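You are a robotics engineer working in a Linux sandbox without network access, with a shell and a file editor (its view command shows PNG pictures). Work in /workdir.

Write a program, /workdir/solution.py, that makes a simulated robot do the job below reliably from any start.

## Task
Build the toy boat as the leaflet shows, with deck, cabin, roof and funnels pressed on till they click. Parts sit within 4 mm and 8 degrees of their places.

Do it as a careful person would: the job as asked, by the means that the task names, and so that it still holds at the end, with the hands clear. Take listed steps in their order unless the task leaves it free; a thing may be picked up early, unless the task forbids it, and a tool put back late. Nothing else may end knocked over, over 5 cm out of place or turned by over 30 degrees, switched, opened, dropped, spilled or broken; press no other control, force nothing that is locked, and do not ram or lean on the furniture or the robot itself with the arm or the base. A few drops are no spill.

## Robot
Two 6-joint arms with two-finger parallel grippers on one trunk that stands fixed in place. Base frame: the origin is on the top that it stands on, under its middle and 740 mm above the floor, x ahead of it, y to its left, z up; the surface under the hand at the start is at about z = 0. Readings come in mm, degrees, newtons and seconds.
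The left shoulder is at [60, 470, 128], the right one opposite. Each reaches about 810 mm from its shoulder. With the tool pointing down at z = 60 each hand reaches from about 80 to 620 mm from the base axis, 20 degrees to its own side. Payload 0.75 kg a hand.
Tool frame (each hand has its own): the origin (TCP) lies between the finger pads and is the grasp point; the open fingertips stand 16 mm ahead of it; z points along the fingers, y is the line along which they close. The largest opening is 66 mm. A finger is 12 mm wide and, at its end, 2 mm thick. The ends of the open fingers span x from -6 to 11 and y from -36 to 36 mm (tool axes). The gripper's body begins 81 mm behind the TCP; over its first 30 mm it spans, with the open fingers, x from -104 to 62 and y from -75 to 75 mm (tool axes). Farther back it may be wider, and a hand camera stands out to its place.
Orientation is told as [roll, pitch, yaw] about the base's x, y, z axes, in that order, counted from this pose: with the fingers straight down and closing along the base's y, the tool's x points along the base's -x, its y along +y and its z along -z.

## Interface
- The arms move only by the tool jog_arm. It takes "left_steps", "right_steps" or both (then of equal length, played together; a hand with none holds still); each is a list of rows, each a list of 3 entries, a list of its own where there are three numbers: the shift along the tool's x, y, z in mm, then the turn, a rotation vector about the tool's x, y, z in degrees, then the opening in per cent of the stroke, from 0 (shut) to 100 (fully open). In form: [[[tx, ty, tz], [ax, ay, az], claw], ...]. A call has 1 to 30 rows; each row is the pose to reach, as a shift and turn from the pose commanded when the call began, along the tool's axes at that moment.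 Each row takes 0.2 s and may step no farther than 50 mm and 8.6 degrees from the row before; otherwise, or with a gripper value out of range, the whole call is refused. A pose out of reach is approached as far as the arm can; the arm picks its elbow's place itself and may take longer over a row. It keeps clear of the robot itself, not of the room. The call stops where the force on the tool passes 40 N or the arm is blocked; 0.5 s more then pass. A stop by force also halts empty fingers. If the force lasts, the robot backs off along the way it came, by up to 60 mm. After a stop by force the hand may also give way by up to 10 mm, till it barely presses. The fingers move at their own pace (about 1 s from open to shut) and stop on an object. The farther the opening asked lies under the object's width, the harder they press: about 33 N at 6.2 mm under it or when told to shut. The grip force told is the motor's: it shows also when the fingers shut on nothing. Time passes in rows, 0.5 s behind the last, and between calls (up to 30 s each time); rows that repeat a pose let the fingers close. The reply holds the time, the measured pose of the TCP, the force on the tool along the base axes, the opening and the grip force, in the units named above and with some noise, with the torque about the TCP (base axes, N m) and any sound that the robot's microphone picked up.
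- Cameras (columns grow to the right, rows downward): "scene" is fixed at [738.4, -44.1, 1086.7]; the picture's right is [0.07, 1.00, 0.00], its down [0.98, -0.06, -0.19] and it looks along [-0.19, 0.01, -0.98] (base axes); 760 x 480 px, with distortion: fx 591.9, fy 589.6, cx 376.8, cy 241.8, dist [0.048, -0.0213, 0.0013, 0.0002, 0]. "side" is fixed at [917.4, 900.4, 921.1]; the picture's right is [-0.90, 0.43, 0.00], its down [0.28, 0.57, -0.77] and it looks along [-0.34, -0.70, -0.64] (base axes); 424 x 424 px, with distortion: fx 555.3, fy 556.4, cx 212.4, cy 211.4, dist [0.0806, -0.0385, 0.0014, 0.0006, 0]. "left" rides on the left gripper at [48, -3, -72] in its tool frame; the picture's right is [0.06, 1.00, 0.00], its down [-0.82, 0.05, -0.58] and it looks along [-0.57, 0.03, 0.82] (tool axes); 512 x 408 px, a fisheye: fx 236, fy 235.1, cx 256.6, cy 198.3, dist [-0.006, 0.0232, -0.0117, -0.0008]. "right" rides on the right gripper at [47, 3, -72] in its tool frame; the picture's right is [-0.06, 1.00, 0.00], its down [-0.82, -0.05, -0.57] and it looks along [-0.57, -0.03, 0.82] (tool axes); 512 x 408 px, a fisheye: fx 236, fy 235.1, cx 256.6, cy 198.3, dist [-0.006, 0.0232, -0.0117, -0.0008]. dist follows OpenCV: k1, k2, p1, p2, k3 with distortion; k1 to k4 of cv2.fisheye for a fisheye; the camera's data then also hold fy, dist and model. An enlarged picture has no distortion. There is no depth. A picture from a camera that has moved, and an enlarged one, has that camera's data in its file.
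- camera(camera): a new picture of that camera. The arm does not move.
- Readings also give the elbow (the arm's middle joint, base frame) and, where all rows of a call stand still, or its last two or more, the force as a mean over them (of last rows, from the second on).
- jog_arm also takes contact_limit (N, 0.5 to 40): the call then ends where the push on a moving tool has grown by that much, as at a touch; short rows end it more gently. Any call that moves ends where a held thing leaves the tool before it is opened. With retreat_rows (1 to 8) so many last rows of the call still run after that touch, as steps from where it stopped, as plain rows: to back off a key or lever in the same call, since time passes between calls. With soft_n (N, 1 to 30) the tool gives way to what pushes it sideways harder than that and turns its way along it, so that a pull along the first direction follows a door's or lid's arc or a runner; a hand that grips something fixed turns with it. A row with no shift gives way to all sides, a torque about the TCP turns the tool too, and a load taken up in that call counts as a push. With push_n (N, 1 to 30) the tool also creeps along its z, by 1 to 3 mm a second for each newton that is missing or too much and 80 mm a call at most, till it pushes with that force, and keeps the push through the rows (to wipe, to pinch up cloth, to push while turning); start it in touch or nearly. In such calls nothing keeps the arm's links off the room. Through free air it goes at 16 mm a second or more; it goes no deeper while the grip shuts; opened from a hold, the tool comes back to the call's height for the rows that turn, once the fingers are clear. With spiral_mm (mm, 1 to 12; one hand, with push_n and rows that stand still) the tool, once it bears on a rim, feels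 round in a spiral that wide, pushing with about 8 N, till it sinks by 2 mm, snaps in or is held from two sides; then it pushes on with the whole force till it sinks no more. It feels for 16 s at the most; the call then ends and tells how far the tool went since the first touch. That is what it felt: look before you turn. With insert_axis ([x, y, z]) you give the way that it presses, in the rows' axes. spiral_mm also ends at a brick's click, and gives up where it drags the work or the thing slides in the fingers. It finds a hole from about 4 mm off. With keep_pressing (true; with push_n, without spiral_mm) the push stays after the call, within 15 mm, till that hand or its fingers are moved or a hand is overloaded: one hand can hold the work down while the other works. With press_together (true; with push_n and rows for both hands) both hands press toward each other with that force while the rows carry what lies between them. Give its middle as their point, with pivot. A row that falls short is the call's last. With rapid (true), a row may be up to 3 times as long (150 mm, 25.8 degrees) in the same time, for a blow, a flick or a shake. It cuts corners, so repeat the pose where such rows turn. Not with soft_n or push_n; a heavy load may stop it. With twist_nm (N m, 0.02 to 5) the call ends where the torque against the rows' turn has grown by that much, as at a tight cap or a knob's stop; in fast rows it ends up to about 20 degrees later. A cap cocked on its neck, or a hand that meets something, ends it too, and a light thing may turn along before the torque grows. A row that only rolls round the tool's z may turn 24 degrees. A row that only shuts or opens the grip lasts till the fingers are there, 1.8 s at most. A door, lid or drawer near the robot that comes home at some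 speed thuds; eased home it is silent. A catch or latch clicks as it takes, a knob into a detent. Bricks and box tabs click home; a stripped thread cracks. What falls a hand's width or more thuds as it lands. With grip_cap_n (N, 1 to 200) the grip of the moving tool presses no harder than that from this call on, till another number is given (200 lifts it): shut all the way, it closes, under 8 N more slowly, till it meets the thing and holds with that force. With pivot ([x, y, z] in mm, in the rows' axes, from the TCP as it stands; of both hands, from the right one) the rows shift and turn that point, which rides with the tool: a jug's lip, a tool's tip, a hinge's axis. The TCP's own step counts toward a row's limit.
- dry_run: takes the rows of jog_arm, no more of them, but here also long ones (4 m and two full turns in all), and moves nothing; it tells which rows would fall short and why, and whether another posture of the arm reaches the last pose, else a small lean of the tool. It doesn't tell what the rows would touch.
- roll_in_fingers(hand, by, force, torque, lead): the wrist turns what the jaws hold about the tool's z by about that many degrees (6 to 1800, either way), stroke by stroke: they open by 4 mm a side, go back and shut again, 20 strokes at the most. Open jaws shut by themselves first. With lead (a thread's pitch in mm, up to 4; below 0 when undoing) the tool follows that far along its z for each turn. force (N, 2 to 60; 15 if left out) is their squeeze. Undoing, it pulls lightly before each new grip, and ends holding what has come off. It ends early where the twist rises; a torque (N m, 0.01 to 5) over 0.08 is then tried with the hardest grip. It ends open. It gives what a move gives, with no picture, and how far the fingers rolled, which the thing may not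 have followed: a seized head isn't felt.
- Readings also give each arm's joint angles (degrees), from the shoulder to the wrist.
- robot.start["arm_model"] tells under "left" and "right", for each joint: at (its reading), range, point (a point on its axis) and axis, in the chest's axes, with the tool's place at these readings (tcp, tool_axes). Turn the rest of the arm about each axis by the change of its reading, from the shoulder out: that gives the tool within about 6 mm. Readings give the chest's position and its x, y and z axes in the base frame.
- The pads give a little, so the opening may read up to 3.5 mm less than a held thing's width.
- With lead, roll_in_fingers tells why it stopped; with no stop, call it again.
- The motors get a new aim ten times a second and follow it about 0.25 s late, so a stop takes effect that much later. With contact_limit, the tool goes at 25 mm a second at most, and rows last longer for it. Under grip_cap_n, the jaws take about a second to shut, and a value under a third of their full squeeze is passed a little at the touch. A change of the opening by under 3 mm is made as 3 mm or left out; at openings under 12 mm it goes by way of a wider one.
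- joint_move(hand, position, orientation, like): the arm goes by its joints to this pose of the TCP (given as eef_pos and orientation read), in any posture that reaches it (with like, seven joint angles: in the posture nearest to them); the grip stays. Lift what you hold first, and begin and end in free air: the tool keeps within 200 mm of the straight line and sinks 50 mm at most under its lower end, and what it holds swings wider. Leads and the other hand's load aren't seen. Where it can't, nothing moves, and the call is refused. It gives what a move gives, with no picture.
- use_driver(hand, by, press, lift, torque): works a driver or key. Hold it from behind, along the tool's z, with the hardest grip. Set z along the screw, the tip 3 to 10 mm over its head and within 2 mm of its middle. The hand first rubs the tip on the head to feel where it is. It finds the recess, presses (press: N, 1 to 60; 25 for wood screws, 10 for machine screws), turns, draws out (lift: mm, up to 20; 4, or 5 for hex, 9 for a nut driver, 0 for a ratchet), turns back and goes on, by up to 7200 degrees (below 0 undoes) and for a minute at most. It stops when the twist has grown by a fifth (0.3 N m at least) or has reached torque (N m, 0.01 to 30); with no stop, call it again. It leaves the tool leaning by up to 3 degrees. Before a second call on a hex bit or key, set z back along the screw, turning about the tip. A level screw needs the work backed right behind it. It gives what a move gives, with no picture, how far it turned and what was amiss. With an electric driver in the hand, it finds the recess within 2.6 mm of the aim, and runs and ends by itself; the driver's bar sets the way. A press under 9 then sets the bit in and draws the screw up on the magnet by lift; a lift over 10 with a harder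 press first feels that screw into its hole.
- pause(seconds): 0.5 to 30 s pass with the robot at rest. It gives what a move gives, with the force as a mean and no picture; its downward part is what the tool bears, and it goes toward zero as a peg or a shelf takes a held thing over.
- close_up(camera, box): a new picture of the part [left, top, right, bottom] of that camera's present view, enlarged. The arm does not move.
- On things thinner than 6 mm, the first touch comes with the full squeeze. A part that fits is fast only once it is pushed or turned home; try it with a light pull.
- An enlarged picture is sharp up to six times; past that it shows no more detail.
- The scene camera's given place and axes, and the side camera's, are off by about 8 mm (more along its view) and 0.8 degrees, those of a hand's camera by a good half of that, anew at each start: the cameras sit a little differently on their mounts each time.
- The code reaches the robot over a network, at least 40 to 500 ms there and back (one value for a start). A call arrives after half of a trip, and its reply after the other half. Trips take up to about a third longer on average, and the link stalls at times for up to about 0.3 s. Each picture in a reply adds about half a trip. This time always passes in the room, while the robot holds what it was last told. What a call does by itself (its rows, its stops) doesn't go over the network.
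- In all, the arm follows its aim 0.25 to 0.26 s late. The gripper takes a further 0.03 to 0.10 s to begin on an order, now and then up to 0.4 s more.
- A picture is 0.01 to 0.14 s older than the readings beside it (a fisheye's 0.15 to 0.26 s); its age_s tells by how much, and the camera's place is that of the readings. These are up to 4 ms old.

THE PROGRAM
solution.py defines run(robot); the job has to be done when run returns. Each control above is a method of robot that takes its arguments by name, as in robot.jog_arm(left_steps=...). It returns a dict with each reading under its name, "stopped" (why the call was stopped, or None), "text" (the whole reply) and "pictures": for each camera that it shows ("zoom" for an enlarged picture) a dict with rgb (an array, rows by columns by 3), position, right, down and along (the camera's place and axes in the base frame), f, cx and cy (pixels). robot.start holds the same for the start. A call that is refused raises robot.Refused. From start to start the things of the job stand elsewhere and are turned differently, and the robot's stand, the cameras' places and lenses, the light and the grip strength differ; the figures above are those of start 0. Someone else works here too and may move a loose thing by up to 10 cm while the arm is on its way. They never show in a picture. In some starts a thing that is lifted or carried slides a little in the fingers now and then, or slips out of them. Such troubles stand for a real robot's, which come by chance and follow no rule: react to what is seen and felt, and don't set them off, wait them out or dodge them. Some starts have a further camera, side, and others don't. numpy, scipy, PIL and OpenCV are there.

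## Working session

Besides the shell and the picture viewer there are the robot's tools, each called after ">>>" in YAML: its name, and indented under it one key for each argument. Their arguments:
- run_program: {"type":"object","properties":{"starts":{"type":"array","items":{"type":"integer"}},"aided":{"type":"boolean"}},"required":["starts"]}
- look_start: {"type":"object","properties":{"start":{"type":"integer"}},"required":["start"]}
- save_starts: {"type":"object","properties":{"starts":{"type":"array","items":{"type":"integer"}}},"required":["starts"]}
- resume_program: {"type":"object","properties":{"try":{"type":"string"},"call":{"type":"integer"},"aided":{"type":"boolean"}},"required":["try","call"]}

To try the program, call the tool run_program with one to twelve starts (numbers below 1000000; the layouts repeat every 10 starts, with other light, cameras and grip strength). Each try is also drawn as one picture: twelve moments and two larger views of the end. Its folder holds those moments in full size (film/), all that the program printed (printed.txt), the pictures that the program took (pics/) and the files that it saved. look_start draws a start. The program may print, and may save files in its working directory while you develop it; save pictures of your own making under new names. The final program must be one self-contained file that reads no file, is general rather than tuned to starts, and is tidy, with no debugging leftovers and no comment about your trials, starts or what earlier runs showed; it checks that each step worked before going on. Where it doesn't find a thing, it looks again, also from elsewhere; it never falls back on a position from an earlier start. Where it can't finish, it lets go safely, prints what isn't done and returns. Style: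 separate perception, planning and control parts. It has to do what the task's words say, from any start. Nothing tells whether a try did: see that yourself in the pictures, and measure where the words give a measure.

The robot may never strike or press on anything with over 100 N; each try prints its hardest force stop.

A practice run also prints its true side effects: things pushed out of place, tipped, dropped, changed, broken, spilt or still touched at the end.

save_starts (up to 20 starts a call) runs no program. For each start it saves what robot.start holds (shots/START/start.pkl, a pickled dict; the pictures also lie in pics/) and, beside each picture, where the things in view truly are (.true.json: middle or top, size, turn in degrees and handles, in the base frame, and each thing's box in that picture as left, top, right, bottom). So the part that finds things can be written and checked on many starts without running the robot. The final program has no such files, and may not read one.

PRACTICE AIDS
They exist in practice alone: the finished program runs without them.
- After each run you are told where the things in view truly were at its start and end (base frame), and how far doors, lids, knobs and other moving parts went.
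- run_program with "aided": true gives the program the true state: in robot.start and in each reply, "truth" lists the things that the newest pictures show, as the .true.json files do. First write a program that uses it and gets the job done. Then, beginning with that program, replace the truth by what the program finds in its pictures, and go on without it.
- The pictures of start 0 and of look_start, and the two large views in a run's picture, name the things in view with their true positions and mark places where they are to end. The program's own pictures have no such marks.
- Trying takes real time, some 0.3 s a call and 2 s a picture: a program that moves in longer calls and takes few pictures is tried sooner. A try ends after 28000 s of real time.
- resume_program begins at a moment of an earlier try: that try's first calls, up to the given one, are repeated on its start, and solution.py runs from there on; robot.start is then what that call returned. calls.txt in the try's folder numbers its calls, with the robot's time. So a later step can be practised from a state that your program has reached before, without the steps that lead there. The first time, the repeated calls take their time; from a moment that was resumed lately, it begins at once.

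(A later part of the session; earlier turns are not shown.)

View /workdir/v/m0.png

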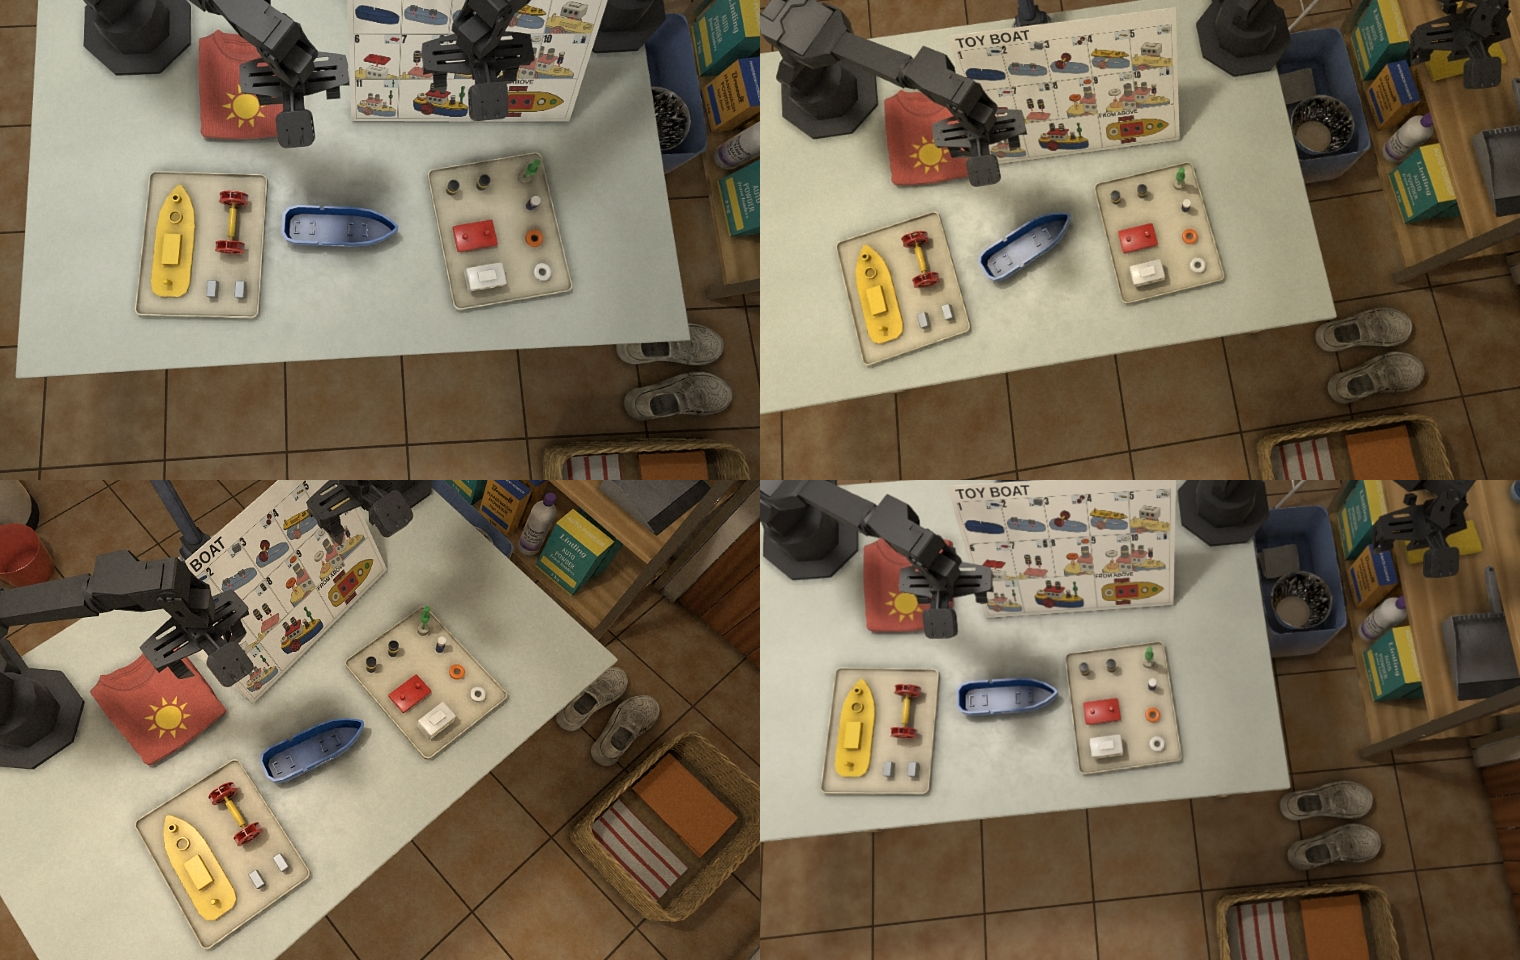

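View /workdir/v/m4.png

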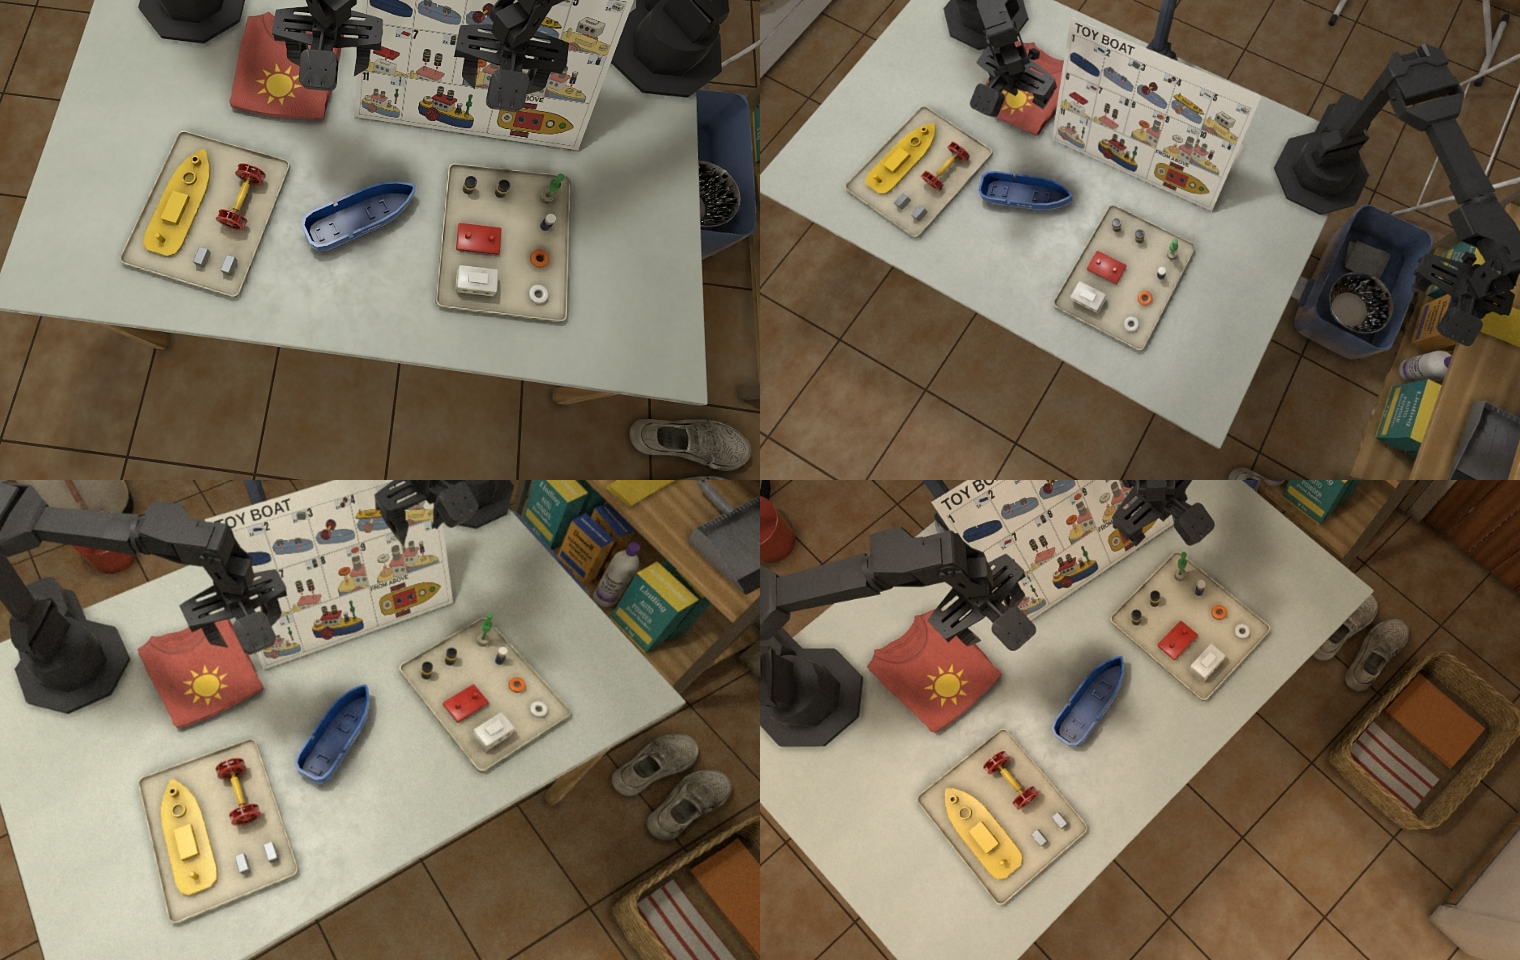

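View /workdir/v/m8.png

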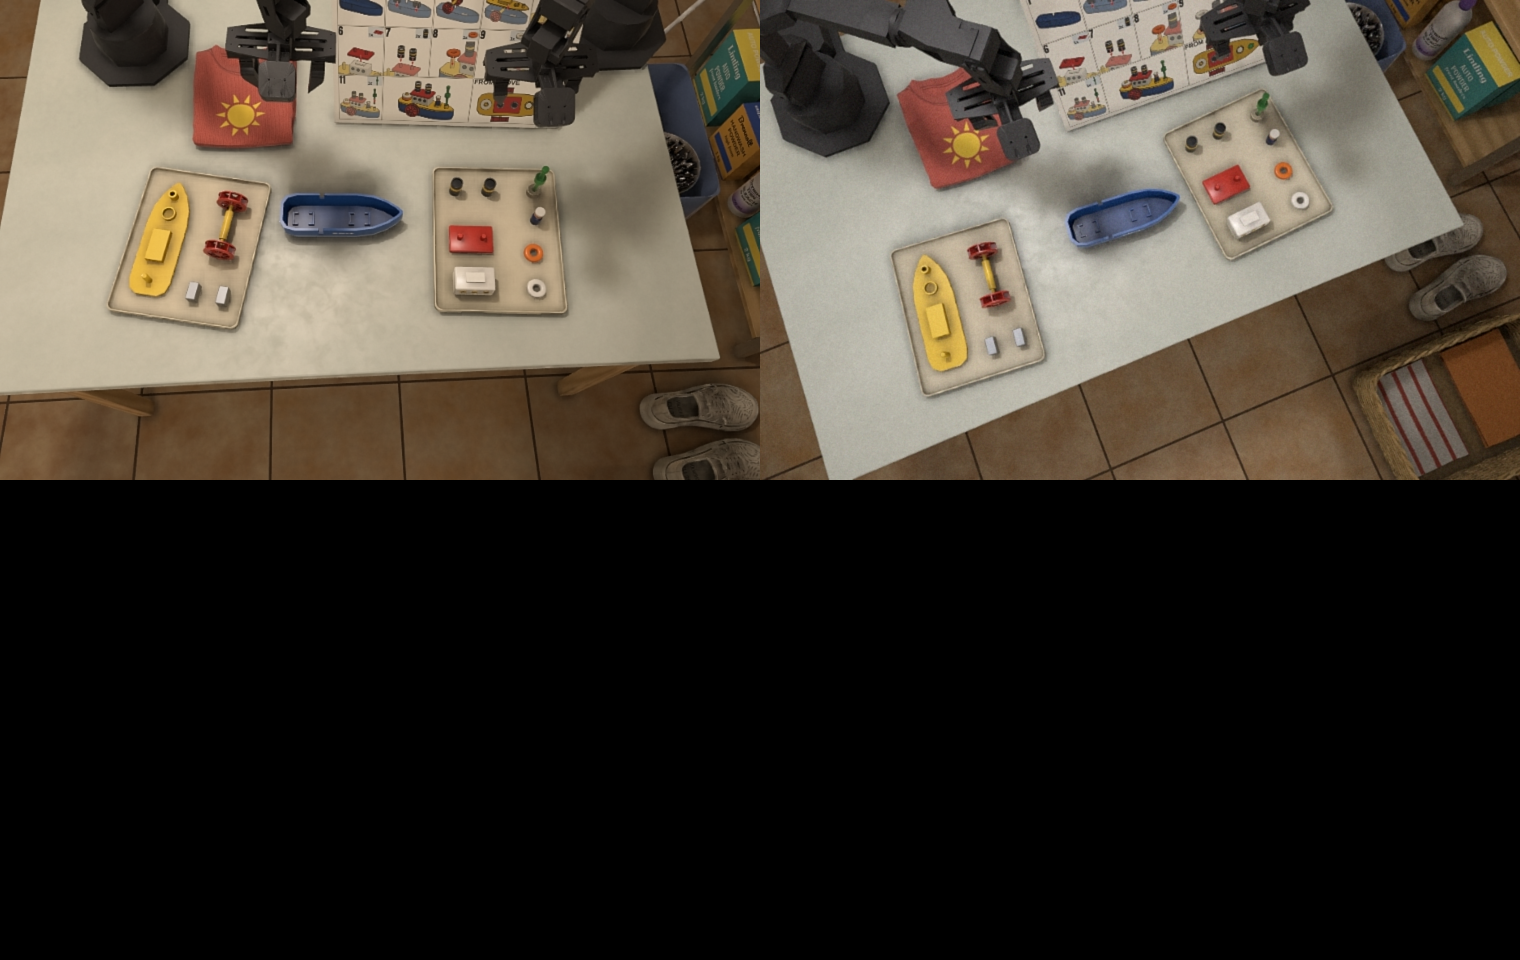

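```bash
cd /workdir; python3 -c "
import json,pickle
for i in range(20):
    s=pickle.load(open(f'shots/{i}/start.pkl','rb'))
    print('==',i,list(s['pictures']),s['left_eef_pos'],s['right_eef_pos'],s['chest position'], s['pictures']['scene']['position'], s['pictures']['scene']['f'])
    if i<11:
      for t in json.load(open(f'shots/{i}/pics/000_scene.true.json'))['things']:
        print('   ',t['name'],t.get('centre'),t.get('size'),t.get('yaw'))
"
```

```text
== 0 ['scene', 'right', 'left', 'side'] [329.9, 130.5, 241.2] [331.8, -125.8, 220.4] [0.2, 0.1, 128.1] [ 738.4  -44.1 1086.7] 591.9
    boat hull [494.0, -88.0, 20.0] [210.0, 70.0, 40.0] 85.0
    ballast weight [594.0, -323.0, 15.0] [30.0, 16.0, 22.0] 175.0
    ballast weight [598.0, -274.0, 15.0] [30.0, 16.0, 22.0] 175.0
    paddle wheel axle [477.0, -285.0, 31.0] [107.0, 52.0, 52.0] 175.0
    boat mast [412.0, 262.0, 51.0] [19.0, 19.0, 93.0] 97.0
    toy captain [467.0, 268.0, 25.0] [18.0, 18.0, 41.0] 97.0
    orange lifebuoy [530.0, 268.0, 9.0] [33.0, 31.0, 10.0] 97.0
    white lifebuoy [594.0, 275.0, 9.0] [33.0, 31.0, 10.0] 97.0
    boat deck [498.0, -394.0, 22.0] [210.0, 70.0, 35.0] 175.0
    boat cabin [599.0, 168.0, 24.0] [66.0, 40.0, 39.0] 97.0
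    cabin roof [520.0, 159.0, 15.0] [76.0, 50.0, 22.0] 97.0
    boat funnel [429.0, 123.0, 22.0] [21.0, 21.0, 36.0] 97.0
    boat funnel [422.0, 180.0, 22.0] [21.0, 21.0, 36.0] 97.0
    boat leaflet [196.0, 156.0, 133.0] [420.0, 193.0, 265.0] 87.0
    small red t-shirt [204.0, -254.0, 11.0] None None
    cabin parts tray [510.0, 203.0, 9.0] [220.0, 270.0, 18.0] 97.0
== 1 ['scene', 'right', 'left', 'side'] [315.1, 730.7, 241.8] [341.9, -90.3, 220.0] [-0.0, -0.1, 128.2] [ 800.7  105.7 1240.1] 608.2
    boat hull [479.0, -74.0, 20.0] [210.0, 70.0, 40.0] 115.0
    ballast weight [602.0, -302.0, 15.0] [30.0, 16.0, 22.0] -170.0
    ballast weight [594.0, -252.0, 15.0] [30.0, 16.0, 22.0] -170.0
    paddle wheel axle [479.0, -294.0, 31.0] [107.0, 52.0, 52.0] -170.0
    boat mast [397.0, 260.0, 51.0] [19.0, 19.0, 93.0] 95.0
    toy captain [452.0, 265.0, 25.0] [18.0, 18.0, 41.0] 95.0
    orange lifebuoy [515.0, 262.0, 9.0] [33.0, 31.0, 10.0] 95.0
    white lifebuoy [579.0, 267.0, 9.0] [33.0, 31.0, 10.0] 95.0
    boat deck [527.0, -394.0, 22.0] [210.0, 70.0, 35.0] -170.0
    boat cabin [581.0, 160.0, 24.0] [66.0, 40.0, 39.0] 95.0
    cabin roof [501.0, 154.0, 15.0] [76.0, 50.0, 22.0] 95.0
    boat funnel [408.0, 121.0, 22.0] [21.0, 21.0, 36.0] 95.0
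    boat funnel [404.0, 179.0, 22.0] [21.0, 21.0, 36.0] 95.0
    boat leaflet [193.0, 72.0, 133.0] [420.0, 193.0, 265.0] 89.0
    small red t-shirt [204.0, -254.0, 11.0] None None
    deck parts tray [523.0, -342.0, 7.0] [220.0, 270.0, 13.0] 100.0
== 2 ['scene', 'right', 'left', 'side'] [303.5, 183.1, 287.1] [329.4, -130.7, 266.3] [0.1, 0.0, 128.1] [ 774.  -171.8 1033.5] 539.4
    boat hull [480.0, -78.0, 20.0] [210.0, 70.0, 40.0] 77.0
    ballast weight [605.0, -308.0, 15.0] [30.0, 16.0, 22.0] 175.0
    ballast weight [609.0, -258.0, 15.0] [30.0, 16.0, 22.0] 175.0
    paddle wheel axle [488.0, -268.0, 31.0] [107.0, 52.0, 52.0] 175.0
    boat mast [418.0, 259.0, 51.0] [19.0, 19.0, 93.0] 88.0
    toy captain [473.0, 257.0, 25.0] [18.0, 18.0, 41.0] 88.0
    orange lifebuoy [536.0, 248.0, 9.0] [33.0, 31.0, 10.0] 88.0
    white lifebuoy [600.0, 246.0, 9.0] [33.0, 31.0, 10.0] 88.0
    boat deck [508.0, -377.0, 22.0] [210.0, 70.0, 35.0] 175.0
    boat cabin [590.0, 139.0, 24.0] [66.0, 40.0, 39.0] 88.0
    cabin roof [510.0, 141.0, 15.0] [76.0, 50.0, 22.0] 88.0
    boat funnel [414.0, 119.0, 22.0] [21.0, 21.0, 36.0] 88.0
    boat funnel [416.0, 177.0, 22.0] [21.0, 21.0, 36.0] 88.0
    boat leaflet [193.0, 76.0, 133.0] [420.0, 193.0, 265.0] 99.0
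    small red t-shirt [204.0, -254.0, 11.0] None None
    cabin parts tray [506.0, 186.0, 9.0] [220.0, 270.0, 18.0] 88.0
== 3 ['scene', 'right', 'left', 'side'] [309.2, 735.4, 209.6] [344.2, -84.0, 219.3] [-0.2, -0.1, 128.1] [ 809.6  186.2 1234.2] 578.7
    boat hull [481.0, -47.0, 20.0] [210.0, 70.0, 40.0] 89.0
    ballast weight [611.0, -302.0, 15.0] [30.0, 16.0, 22.0] 174.0
    ballast weight [617.0, -252.0, 15.0] [30.0, 16.0, 22.0] 174.0
    paddle wheel axle [495.0, -260.0, 31.0] [107.0, 52.0, 52.0] 174.0
    boat mast [429.0, 258.0, 51.0] [19.0, 19.0, 93.0] 92.0
    toy captain [484.0, 261.0, 25.0] [18.0, 18.0, 41.0] 92.0
    orange lifebuoy [547.0, 255.0, 9.0] [33.0, 31.0, 10.0] 92.0
    white lifebuoy [611.0, 258.0, 9.0] [33.0, 31.0, 10.0] 92.0
    boat deck [513.0, -369.0, 22.0] [210.0, 70.0, 35.0] 174.0
    boat cabin [609.0, 151.0, 24.0] [66.0, 40.0, 39.0] 92.0
    cabin roof [529.0, 147.0, 15.0] [76.0, 50.0, 22.0] 92.0
    boat funnel [435.0, 118.0, 22.0] [21.0, 21.0, 36.0] 92.0
    boat funnel [432.0, 176.0, 22.0] [21.0, 21.0, 36.0] 92.0
    boat leaflet [198.0, 119.0, 133.0] [420.0, 193.0, 265.0] 89.0
    small red t-shirt [204.0, -254.0, 11.0] None None
    deck parts tray [524.0, -318.0, 7.0] [220.0, 270.0, 13.0] 84.0
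== 4 ['scene', 'right', 'left', 'side'] [329.3, 131.0, 220.0] [328.5, -131.4, 219.9] [-0.1, 0.0, 127.9] [ 861.5   13.2 1016.3] 601.2
    boat hull [485.0, -66.0, 20.0] [210.0, 70.0, 40.0] 123.0
    ballast weight [600.0, -328.0, 15.0] [30.0, 16.0, 22.0] 170.0
    ballast weight [608.0, -279.0, 15.0] [30.0, 16.0, 22.0] 170.0
    paddle wheel axle [486.0, -280.0, 31.0] [107.0, 52.0, 52.0] 170.0
    boat mast [405.0, 258.0, 51.0] [19.0, 19.0, 93.0] 91.0
    toy captain [460.0, 258.0, 25.0] [18.0, 18.0, 41.0] 91.0
    orange lifebuoy [523.0, 251.0, 9.0] [33.0, 31.0, 10.0] 91.0
    white lifebuoy [587.0, 251.0, 9.0] [33.0, 31.0, 10.0] 91.0
    boat deck [498.0, -390.0, 22.0] [210.0, 70.0, 35.0] 170.0
    boat cabin [581.0, 144.0, 24.0] [66.0, 40.0, 39.0] 91.0
    cabin roof [501.0, 144.0, 15.0] [76.0, 50.0, 22.0] 91.0
    boat funnel [406.0, 118.0, 22.0] [21.0, 21.0, 36.0] 91.0
    boat funnel [406.0, 176.0, 22.0] [21.0, 21.0, 36.0] 91.0
    boat leaflet [198.0, 104.0, 133.0] [420.0, 193.0, 265.0] 88.0
    small red t-shirt [204.0, -254.0, 11.0] None None
    cabin parts tray [496.0, 189.0, 9.0] [220.0, 270.0, 18.0] 91.0
== 5 ['scene', 'right', 'left', 'side'] [321.6, 722.8, 208.8] [328.6, -131.4, 220.3] [0.0, 0.0, 127.9] [ 804.6  365.7 1210.6] 562.8
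    boat hull [445.0, -101.0, 20.0] [210.0, 70.0, 40.0] 111.0
    ballast weight [598.0, -337.0, 15.0] [30.0, 16.0, 22.0] 174.0
    ballast weight [603.0, -288.0, 15.0] [30.0, 16.0, 22.0] 174.0
    paddle wheel axle [482.0, -296.0, 31.0] [107.0, 52.0, 52.0] 174.0
    boat mast [414.0, 257.0, 51.0] [19.0, 19.0, 93.0] 91.0
    toy captain [469.0, 258.0, 25.0] [18.0, 18.0, 41.0] 91.0
    orange lifebuoy [532.0, 252.0, 9.0] [33.0, 31.0, 10.0] 91.0
    white lifebuoy [596.0, 253.0, 9.0] [33.0, 31.0, 10.0] 91.0
    boat deck [500.0, -405.0, 22.0] [210.0, 70.0, 35.0] 174.0
    boat cabin [591.0, 146.0, 24.0] [66.0, 40.0, 39.0] 91.0
    cabin roof [511.0, 144.0, 15.0] [76.0, 50.0, 22.0] 91.0
    boat funnel [416.0, 117.0, 22.0] [21.0, 21.0, 36.0] 91.0
    boat funnel [415.0, 175.0, 22.0] [21.0, 21.0, 36.0] 91.0
    small red t-shirt [204.0, -254.0, 11.0] None None
    boat leaflet [188.0, 75.0, 133.0] [420.0, 193.0, 265.0] 92.0
    deck parts tray [511.0, -354.0, 7.0] [220.0, 270.0, 13.0] 84.0
== 6 ['scene', 'right', 'left', 'side'] [304.0, 182.9, 258.4] [318.4, -155.6, 220.2] [-0.1, 0.2, 128.0] [ 880.  -219.2  990.8] 561.2
    boat hull [463.0, -84.0, 20.0] [210.0, 70.0, 40.0] 120.0
    ballast weight [596.0, -336.0, 15.0] [30.0, 16.0, 22.0] 172.0
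    ballast weight [603.0, -286.0, 15.0] [30.0, 16.0, 22.0] 172.0
    paddle wheel axle [481.0, -291.0, 31.0] [107.0, 52.0, 52.0] 172.0
    boat mast [424.0, 268.0, 51.0] [19.0, 19.0, 93.0] 94.0
    toy captain [478.0, 272.0, 25.0] [18.0, 18.0, 41.0] 94.0
    orange lifebuoy [542.0, 268.0, 9.0] [33.0, 31.0, 10.0] 94.0
    white lifebuoy [606.0, 272.0, 9.0] [33.0, 31.0, 10.0] 94.0
    boat deck [496.0, -401.0, 22.0] [210.0, 70.0, 35.0] 172.0
    boat cabin [606.0, 165.0, 24.0] [66.0, 40.0, 39.0] 94.0
    cabin roof [526.0, 160.0, 15.0] [76.0, 50.0, 22.0] 94.0
    boat funnel [433.0, 129.0, 22.0] [21.0, 21.0, 36.0] 94.0
    boat funnel [429.0, 187.0, 22.0] [21.0, 21.0, 36.0] 94.0
    boat leaflet [190.0, 73.0, 133.0] [420.0, 193.0, 265.0] 83.0
    small red t-shirt [204.0, -254.0, 11.0] None None
    cabin parts tray [518.0, 204.0, 9.0] [220.0, 270.0, 18.0] 94.0
== 7 ['scene', 'right', 'left', 'side'] [372.7, 190.5, 220.3] [329.8, -129.2, 261.7] [-0.1, 0.1, 128.0] [ 723.4 -209.9 1061.6] 531.4
    boat hull [477.0, -72.0, 20.0] [210.0, 70.0, 40.0] 101.0
    ballast weight [600.0, -336.0, 15.0] [30.0, 16.0, 22.0] 176.0
    ballast weight [604.0, -286.0, 15.0] [30.0, 16.0, 22.0] 176.0
    paddle wheel axle [483.0, -298.0, 31.0] [107.0, 52.0, 52.0] 176.0
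    boat mast [409.0, 257.0, 51.0] [19.0, 19.0, 93.0] 92.0
    toy captain [464.0, 259.0, 25.0] [18.0, 18.0, 41.0] 92.0
    orange lifebuoy [527.0, 253.0, 9.0] [33.0, 31.0, 10.0] 92.0
    white lifebuoy [591.0, 256.0, 9.0] [33.0, 31.0, 10.0] 92.0
    boat deck [504.0, -407.0, 22.0] [210.0, 70.0, 35.0] 176.0
    boat cabin [588.0, 149.0, 24.0] [66.0, 40.0, 39.0] 92.0
    cabin roof [508.0, 146.0, 15.0] [76.0, 50.0, 22.0] 92.0
    boat funnel [414.0, 117.0, 22.0] [21.0, 21.0, 36.0] 92.0
    boat funnel [412.0, 175.0, 22.0] [21.0, 21.0, 36.0] 92.0
    boat leaflet [186.0, 145.0, 133.0] [420.0, 193.0, 265.0] 81.0
    cabin parts tray [502.0, 190.0, 9.0] [220.0, 270.0, 18.0] 92.0
    small red t-shirt [204.0, -254.0, 11.0] None None
== 8 ['scene', 'right', 'left', 'side'] [363.9, 206.5, 220.9] [319.6, -151.1, 220.8] [0.0, -0.0, 128.0] [ 895.7  -53.7 1021.5] 627.9
    boat hull [459.0, -77.0, 20.0] [210.0, 70.0, 40.0] 87.0
    ballast weight [584.0, -327.0, 15.0] [30.0, 16.0, 22.0] 168.0
    ballast weight [594.0, -278.0, 15.0] [30.0, 16.0, 22.0] 168.0
    paddle wheel axle [472.0, -275.0, 31.0] [107.0, 52.0, 52.0] 168.0
    boat mast [421.0, 266.0, 51.0] [19.0, 19.0, 93.0] 86.0
    toy captain [476.0, 262.0, 25.0] [18.0, 18.0, 41.0] 86.0
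    orange lifebuoy [538.0, 250.0, 9.0] [33.0, 31.0, 10.0] 86.0
    white lifebuoy [602.0, 246.0, 9.0] [33.0, 31.0, 10.0] 86.0
    boat deck [480.0, -386.0, 22.0] [210.0, 70.0, 35.0] 168.0
    boat cabin [588.0, 139.0, 24.0] [66.0, 40.0, 39.0] 86.0
    cabin roof [508.0, 145.0, 15.0] [76.0, 50.0, 22.0] 86.0
    boat funnel [411.0, 126.0, 22.0] [21.0, 21.0, 36.0] 86.0
    boat funnel [415.0, 184.0, 22.0] [21.0, 21.0, 36.0] 86.0
    boat leaflet [178.0, 130.0, 133.0] [420.0, 193.0, 265.0] 86.0
    cabin parts tray [506.0, 190.0, 9.0] [220.0, 270.0, 18.0] 86.0
    small red t-shirt [204.0, -254.0, 11.0] None None
== 9 ['scene', 'right', 'left', 'side'] [353.4, 223.8, 221.4] [323.1, -144.4, 220.1] [-0.0, -0.1, 128.0] [ 735.4 -105.5 1077.3] 595.2
    boat hull [484.0, -39.0, 20.0] [210.0, 70.0, 40.0] 85.0
    ballast weight [612.0, -339.0, 15.0] [30.0, 16.0, 22.0] 175.0
    ballast weight [616.0, -289.0, 15.0] [30.0, 16.0, 22.0] 175.0
    paddle wheel axle [495.0, -300.0, 31.0] [107.0, 52.0, 52.0] 175.0
    boat mast [395.0, 268.0, 51.0] [19.0, 19.0, 93.0] 94.0
    toy captain [450.0, 271.0, 25.0] [18.0, 18.0, 41.0] 94.0
    orange lifebuoy [513.0, 267.0, 9.0] [33.0, 31.0, 10.0] 94.0
    white lifebuoy [577.0, 272.0, 9.0] [33.0, 31.0, 10.0] 94.0
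    boat deck [516.0, -409.0, 22.0] [210.0, 70.0, 35.0] 175.0
    boat cabin [577.0, 164.0, 24.0] [66.0, 40.0, 39.0] 94.0
    cabin roof [497.0, 159.0, 15.0] [76.0, 50.0, 22.0] 94.0
    boat funnel [404.0, 128.0, 22.0] [21.0, 21.0, 36.0] 94.0
    boat funnel [400.0, 186.0, 22.0] [21.0, 21.0, 36.0] 94.0
    boat leaflet [196.0, 136.0, 133.0] [420.0, 193.0, 265.0] 88.0
    cabin parts tray [489.0, 204.0, 9.0] [220.0, 270.0, 18.0] 94.0
    small red t-shirt [204.0, -254.0, 11.0] None None
== 10 ['scene', 'right', 'left', 'side'] [360.2, 213.5, 220.5] [318.4, -156.4, 258.8] [0.1, -0.1, 127.9] [ 831.4 -292.1 1035.7] 589.0
    boat hull [494.0, -88.0, 20.0] [210.0, 70.0, 40.0] 85.0
    ballast weight [594.0, -323.0, 15.0] [30.0, 16.0, 22.0] 175.0
    ballast weight [598.0, -274.0, 15.0] [30.0, 16.0, 22.0] 175.0
    paddle wheel axle [477.0, -285.0, 31.0] [107.0, 52.0, 52.0] 175.0
    boat mast [412.0, 262.0, 51.0] [19.0, 19.0, 93.0] 97.0
    toy captain [467.0, 268.0, 25.0] [18.0, 18.0, 41.0] 97.0
    orange lifebuoy [530.0, 268.0, 9.0] [33.0, 31.0, 10.0] 97.0
    white lifebuoy [594.0, 275.0, 9.0] [33.0, 31.0, 10.0] 97.0
    boat deck [498.0, -394.0, 22.0] [210.0, 70.0, 35.0] 175.0
    boat cabin [599.0, 168.0, 24.0] [66.0, 40.0, 39.0] 97.0
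    cabin roof [520.0, 159.0, 15.0] [76.0, 50.0, 22.0] 97.0
    boat funnel [429.0, 123.0, 22.0] [21.0, 21.0, 36.0] 97.0
    boat funnel [422.0, 180.0, 22.0] [21.0, 21.0, 36.0] 97.0
    boat leaflet [196.0, 156.0, 133.0] [420.0, 193.0, 265.0] 87.0
    cabin parts tray [510.0, 203.0, 9.0] [220.0, 270.0, 18.0] 97.0
    small red t-shirt [204.0, -254.0, 11.0] None None
== 11 ['scene', 'right', 'left', 'side'] [326.1, 139.5, 244.3] [324.7, -140.1, 220.8] [-0.2, 0.0, 128.1] [813.3 108.2 991.7] 538.1
== 12 ['scene', 'right', 'left', 'side'] [317.8, 730.1, 266.4] [320.3, -150.3, 221.5] [0.2, 0.2, 127.9] [ 445.8  176.2 1249.5] 565.8
== 13 ['scene', 'right', 'left', 'side'] [355.9, 220.2, 220.7] [273.9, -95.7, 278.3] [0.1, -0.0, 127.9] [ 516.4 -153.4 1073.5] 431.6
== 14 ['scene', 'right', 'left', 'side'] [367.2, 200.5, 220.4] [340.6, -96.9, 219.1] [0.0, -0.0, 128.1] [ 528.2 -140.1 1072.2] 435.0
== 15 ['scene', 'right', 'left', 'side'] [367.1, 201.1, 220.1] [330.7, -126.7, 220.7] [0.1, 0.1, 128.0] [ 747.2   77.1 1038.4] 523.3
== 16 ['scene', 'right', 'left', 'side'] [332.0, 124.7, 263.2] [338.9, -102.8, 219.3] [0.1, 0.1, 128.0] [ 941.    33.5 1346.9] 640.0
== 17 ['scene', 'right', 'left', 'side'] [372.3, 191.5, 220.2] [316.7, -159.0, 220.9] [0.1, 0.1, 127.9] [ 702.7 -217.1 1064.3] 514.6
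== 18 ['scene', 'right', 'left', 'side'] [360.7, 211.8, 220.9] [322.8, -144.0, 220.2] [0.0, 0.0, 128.0] [ 738.5 -117.5 1069.8] 633.4
== 19 ['scene', 'right', 'left', 'side'] [322.0, 148.4, 250.4] [327.1, -135.7, 261.4] [0.0, 0.2, 128.0] [ 766.5    9.4 1066.2] 579.7
```

```bash
cd /workdir; cat > solution.py <<'EOF'
import numpy as np, pickle
def run(robot):
    s=robot.start
    print(s['pictures']['scene']['position'])
    r=robot.close_up(camera='scene',box=[290,20,390,95])
    print(r['text'])
    print({k:(v.shape if k=='rgb' else v) for k,v in r['pictures']['zoom'].items()}, list(r['pictures']))
    for b in [[300,20,400,100],[370,50,470,130],[420,80,510,150],[290,80,380,150],[340,110,430,180],[400,130,490,210],[370,90,460,160],[330,60,420,130]]:
        robot.close_up(camera='scene',box=b)
    for b in [[210,160,320,225],[90,110,200,205],[150,130,230,230],[300,205,440,345]]:
        robot.close_up(camera='scene',box=b)
    r=robot.jog_arm(right_steps=[[[0,0,-5],[0,0,0],100]])
    print(r['text']); print(list(r), list(r['pictures']))
EOF
```

```text
(no output)
```

>>> run_program:
  starts: [5]

```text
start 5: the program ran to its end; ended at 2 s after 14 calls; force stops 0; side effects: none; picture: runs/002_start5/film.png
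truly, at the start (base frame, mm): boat hull middle [445.0, -101.0, 20.0], turned 111.0 degrees; ballast weight middle [598.0, -337.0, 15.0], turned 174.0 degrees; ballast weight middle [603.0, -288.0, 15.0], turned 174.0 degrees; paddle wheel axle middle [482.0, -296.0, 31.0], turned 174.0 degrees; boat mast middle [414.0, 257.0, 51.0], turned 91.0 degrees; toy captain middle [469.0, 258.0, 25.0], turned 91.0 degrees; orange lifebuoy middle [532.0, 252.0, 9.0], turned 91.0 degrees; white lifebuoy middle [596.0, 253.0, 9.0], turned 91.0 degrees; boat deck middle [500.0, -405.0, 22.0], turned 174.0 degrees; boat cabin middle [591.0, 146.0, 24.0], turned 91.0 degrees; cabin roof middle [511.0, 144.0, 15.0], turned 91.0 degrees; boat funnel middle [416.0, 117.0, 22.0], turned 91.0 degrees; boat funnel middle [415.0, 175.0, 22.0], turned 91.0 degrees; small red t-shirt middle [204.0, -254.0, 11.0], its own corners (two of the hem, then the upper outer ends) [[95.0, -281.0, 12.0], [95.0, -207.0, 8.0], [174.0, -188.0, 9.0], [176.0, -319.0, 11.0]], the middle of its top edge [92.0, -259.0, 8.0], 27% lying open; boat leaflet middle [188.0, 75.0, 133.0], turned 92.0 degrees; deck parts tray middle [511.0, -354.0, 7.0], turned 84.0 degrees
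truly, at the end (base frame, mm): boat hull middle [445.0, -101.0, 20.0], turned 111.0 degrees; ballast weight middle [598.0, -337.0, 15.0], turned 174.0 degrees; ballast weight middle [603.0, -288.0, 15.0], turned 174.0 degrees; paddle wheel axle middle [482.0, -296.0, 31.0], turned 174.0 degrees; boat mast middle [414.0, 257.0, 51.0], turned 91.0 degrees; toy captain middle [469.0, 258.0, 25.0], turned 91.0 degrees; orange lifebuoy middle [532.0, 252.0, 9.0], turned 91.0 degrees; white lifebuoy middle [596.0, 253.0, 9.0], turned 91.0 degrees; boat deck middle [500.0, -405.0, 22.0], turned 174.0 degrees; boat cabin middle [591.0, 146.0, 24.0], turned 91.0 degrees; cabin roof middle [511.0, 144.0, 15.0], turned 91.0 degrees; boat funnel middle [416.0, 117.0, 22.0], turned 91.0 degrees; boat funnel middle [415.0, 175.0, 22.0], turned 91.0 degrees; small red t-shirt middle [204.0, -254.0, 11.0], its own corners (two of the hem, then the upper outer ends) [[95.0, -281.0, 12.0], [95.0, -207.0, 8.0], [174.0, -188.0, 9.0], [176.0, -319.0, 11.0]], the middle of its top edge [92.0, -259.0, 8.0], 27% lying open; boat leaflet middle [188.0, 75.0, 133.0], turned 92.0 degrees; deck parts tray middle [511.0, -354.0, 7.0], turned 84.0 degrees
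[ 804.6  365.7 1210.6]
6.43 times; it has an f, cx and cy of its own
{'position': array([ 804.6,  365.7, 1210.6]), 'right': array([-0.4728,  0.8812,  0.    ]), 'down': array([ 0.8343,  0.4476, -0.3217]), 'along': array([-0.2835, -0.1521, -0.9468]), 'f': 3616.7, 'cx': 615.5, 'cy': 1422.8, 'age_s': 0.08, 'rgb': (479, 760, 3)} ['zoom']
time_s: 2.0
left_eef_pos: [321.6, 722.8, 208.7]
left_orientation: [-1.4, 1.4, 0.1]
left_wrist_force: [0.4, 0.1, -0.8]
left_torque: [0.06, 0.0, 0.02]
left_grip_width: 66.1
left_grip_force: 0.0
left_joint angles: [-44.0, 2.2, 0.0, 91.0, 0.0, 88.7, -44.0]
left_elbow: [111.0, 520.1, 425.1]
right_eef_pos: [327.7, -132.3, 223.1]
right_orientation: [-0.9, 0.6, 0.0]
right_wrist_force: [-3.3, -4.4, -3.5]
right_torque: [0.09, -0.11, 0.04]
right_grip_width: 66.1
right_grip_force: 0.0
right_joint angles: [51.6, 15.1, 0.0, 71.0, 0.0, 95.0, 51.5]
right_elbow: [144.0, -363.9, 402.0]
right joints allow a turn about the tool's z of: [120.0, -220.0]
chest position: [0.0, 0.0, 127.9]
chest axes: [[1.0, 0.0, 0.0], [0.0, 1.0, 0.0], [0.0, 0.0, 1.0]]
['stopped', 'text', 'time_s', 'left_eef_pos', 'left_orientation', 'left_wrist_force', 'left_torque', 'left_grip_width', 'left_grip_force', 'left_joint angles', 'left_elbow', 'right_eef_pos', 'right_orientation', 'right_wrist_force', 'right_torque', 'right_grip_width', 'right_grip_force', 'right_joint angles', 'right_elbow', "right joints allow a turn about the tool's z of", 'chest position', 'chest axes', 'pictures'] []
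```

```bash
cd /workdir; ls -R runs/002_start5 | head -80; cat runs/002_start5/calls.txt; cat runs/002_start5/pics/001_zoom.json
```

```text
runs/002_start5:
calls.txt
film
film.png
pics
printed.txt
solution.py

runs/002_start5/film:
00_0s.png
01_0s.png
02_0s.png
03_0s.png
04_0s.png
05_0s.png
06_2s.png
07_2s.png
08_2s.png
09_2s.png
10_2s.png
11_2s.png

runs/002_start5/pics:
000_left.json
000_left.png
000_right.json
000_right.png
000_scene.json
000_scene.png
000_side.json
000_side.png
001_zoom.json
001_zoom.png
002_zoom.json
002_zoom.png
003_zoom.json
003_zoom.png
004_zoom.json
004_zoom.png
005_zoom.json
005_zoom.png
006_zoom.json
006_zoom.png
007_zoom.json
007_zoom.png
008_zoom.json
008_zoom.png
009_zoom.json
009_zoom.png
010_zoom.json
010_zoom.png
011_zoom.json
011_zoom.png
012_zoom.json
012_zoom.png
013_zoom.json
013_zoom.png
1 0.1 s close_up
2 0.2 s close_up
3 0.2 s close_up
4 0.4 s close_up
5 0.5 s close_up
6 0.5 s close_up
7 0.6 s close_up
8 0.7 s close_up
9 0.8 s close_up
10 0.9 s close_up
11 1.0 s close_up
12 1.1 s close_up
13 1.2 s close_up
14 2.0 s jog_arm
{"position": [804.6, 365.7, 1210.6], "right": [-0.4728, 0.8812, 0.0], "down": [0.8343, 0.4476, -0.3217], "along": [-0.2835, -0.1521, -0.9468], "f": 3616.7, "cx": 615.5, "cy": 1422.8, "age_s": 0.08}
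```

View /workdir/runs/002_start5/pics/001_zoom.png

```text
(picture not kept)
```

```bash
cd /workdir; python3 -c "
import cv2,numpy as np
def mont(fs,out,cols=2):
    ims=[cv2.imread(f) for f in fs]
    h=max(i.shape[0] for i in ims); w=max(i.shape[1] for i in ims)
    ims=[cv2.copyMakeBorder(i,0,h-i.shape[0],0,w-i.shape[1],0) for i in ims]
    while len(ims)%cols: ims.append(np.zeros_like(ims[0]))
    cv2.imwrite(out,np.vstack([np.hstack(ims[k:k+cols]) for k in range(0,len(ims),cols)]))
p='runs/002_start5/pics/%03d_zoom.png'
mont([p%i for i in (2,3,4,5)],'v/a.png')
mont([p%i for i in (6,7,8,9)],'v/b.png')
mont([p%i for i in (10,11,12,13)],'v/c.png')
"
```

```text
(no output)
```

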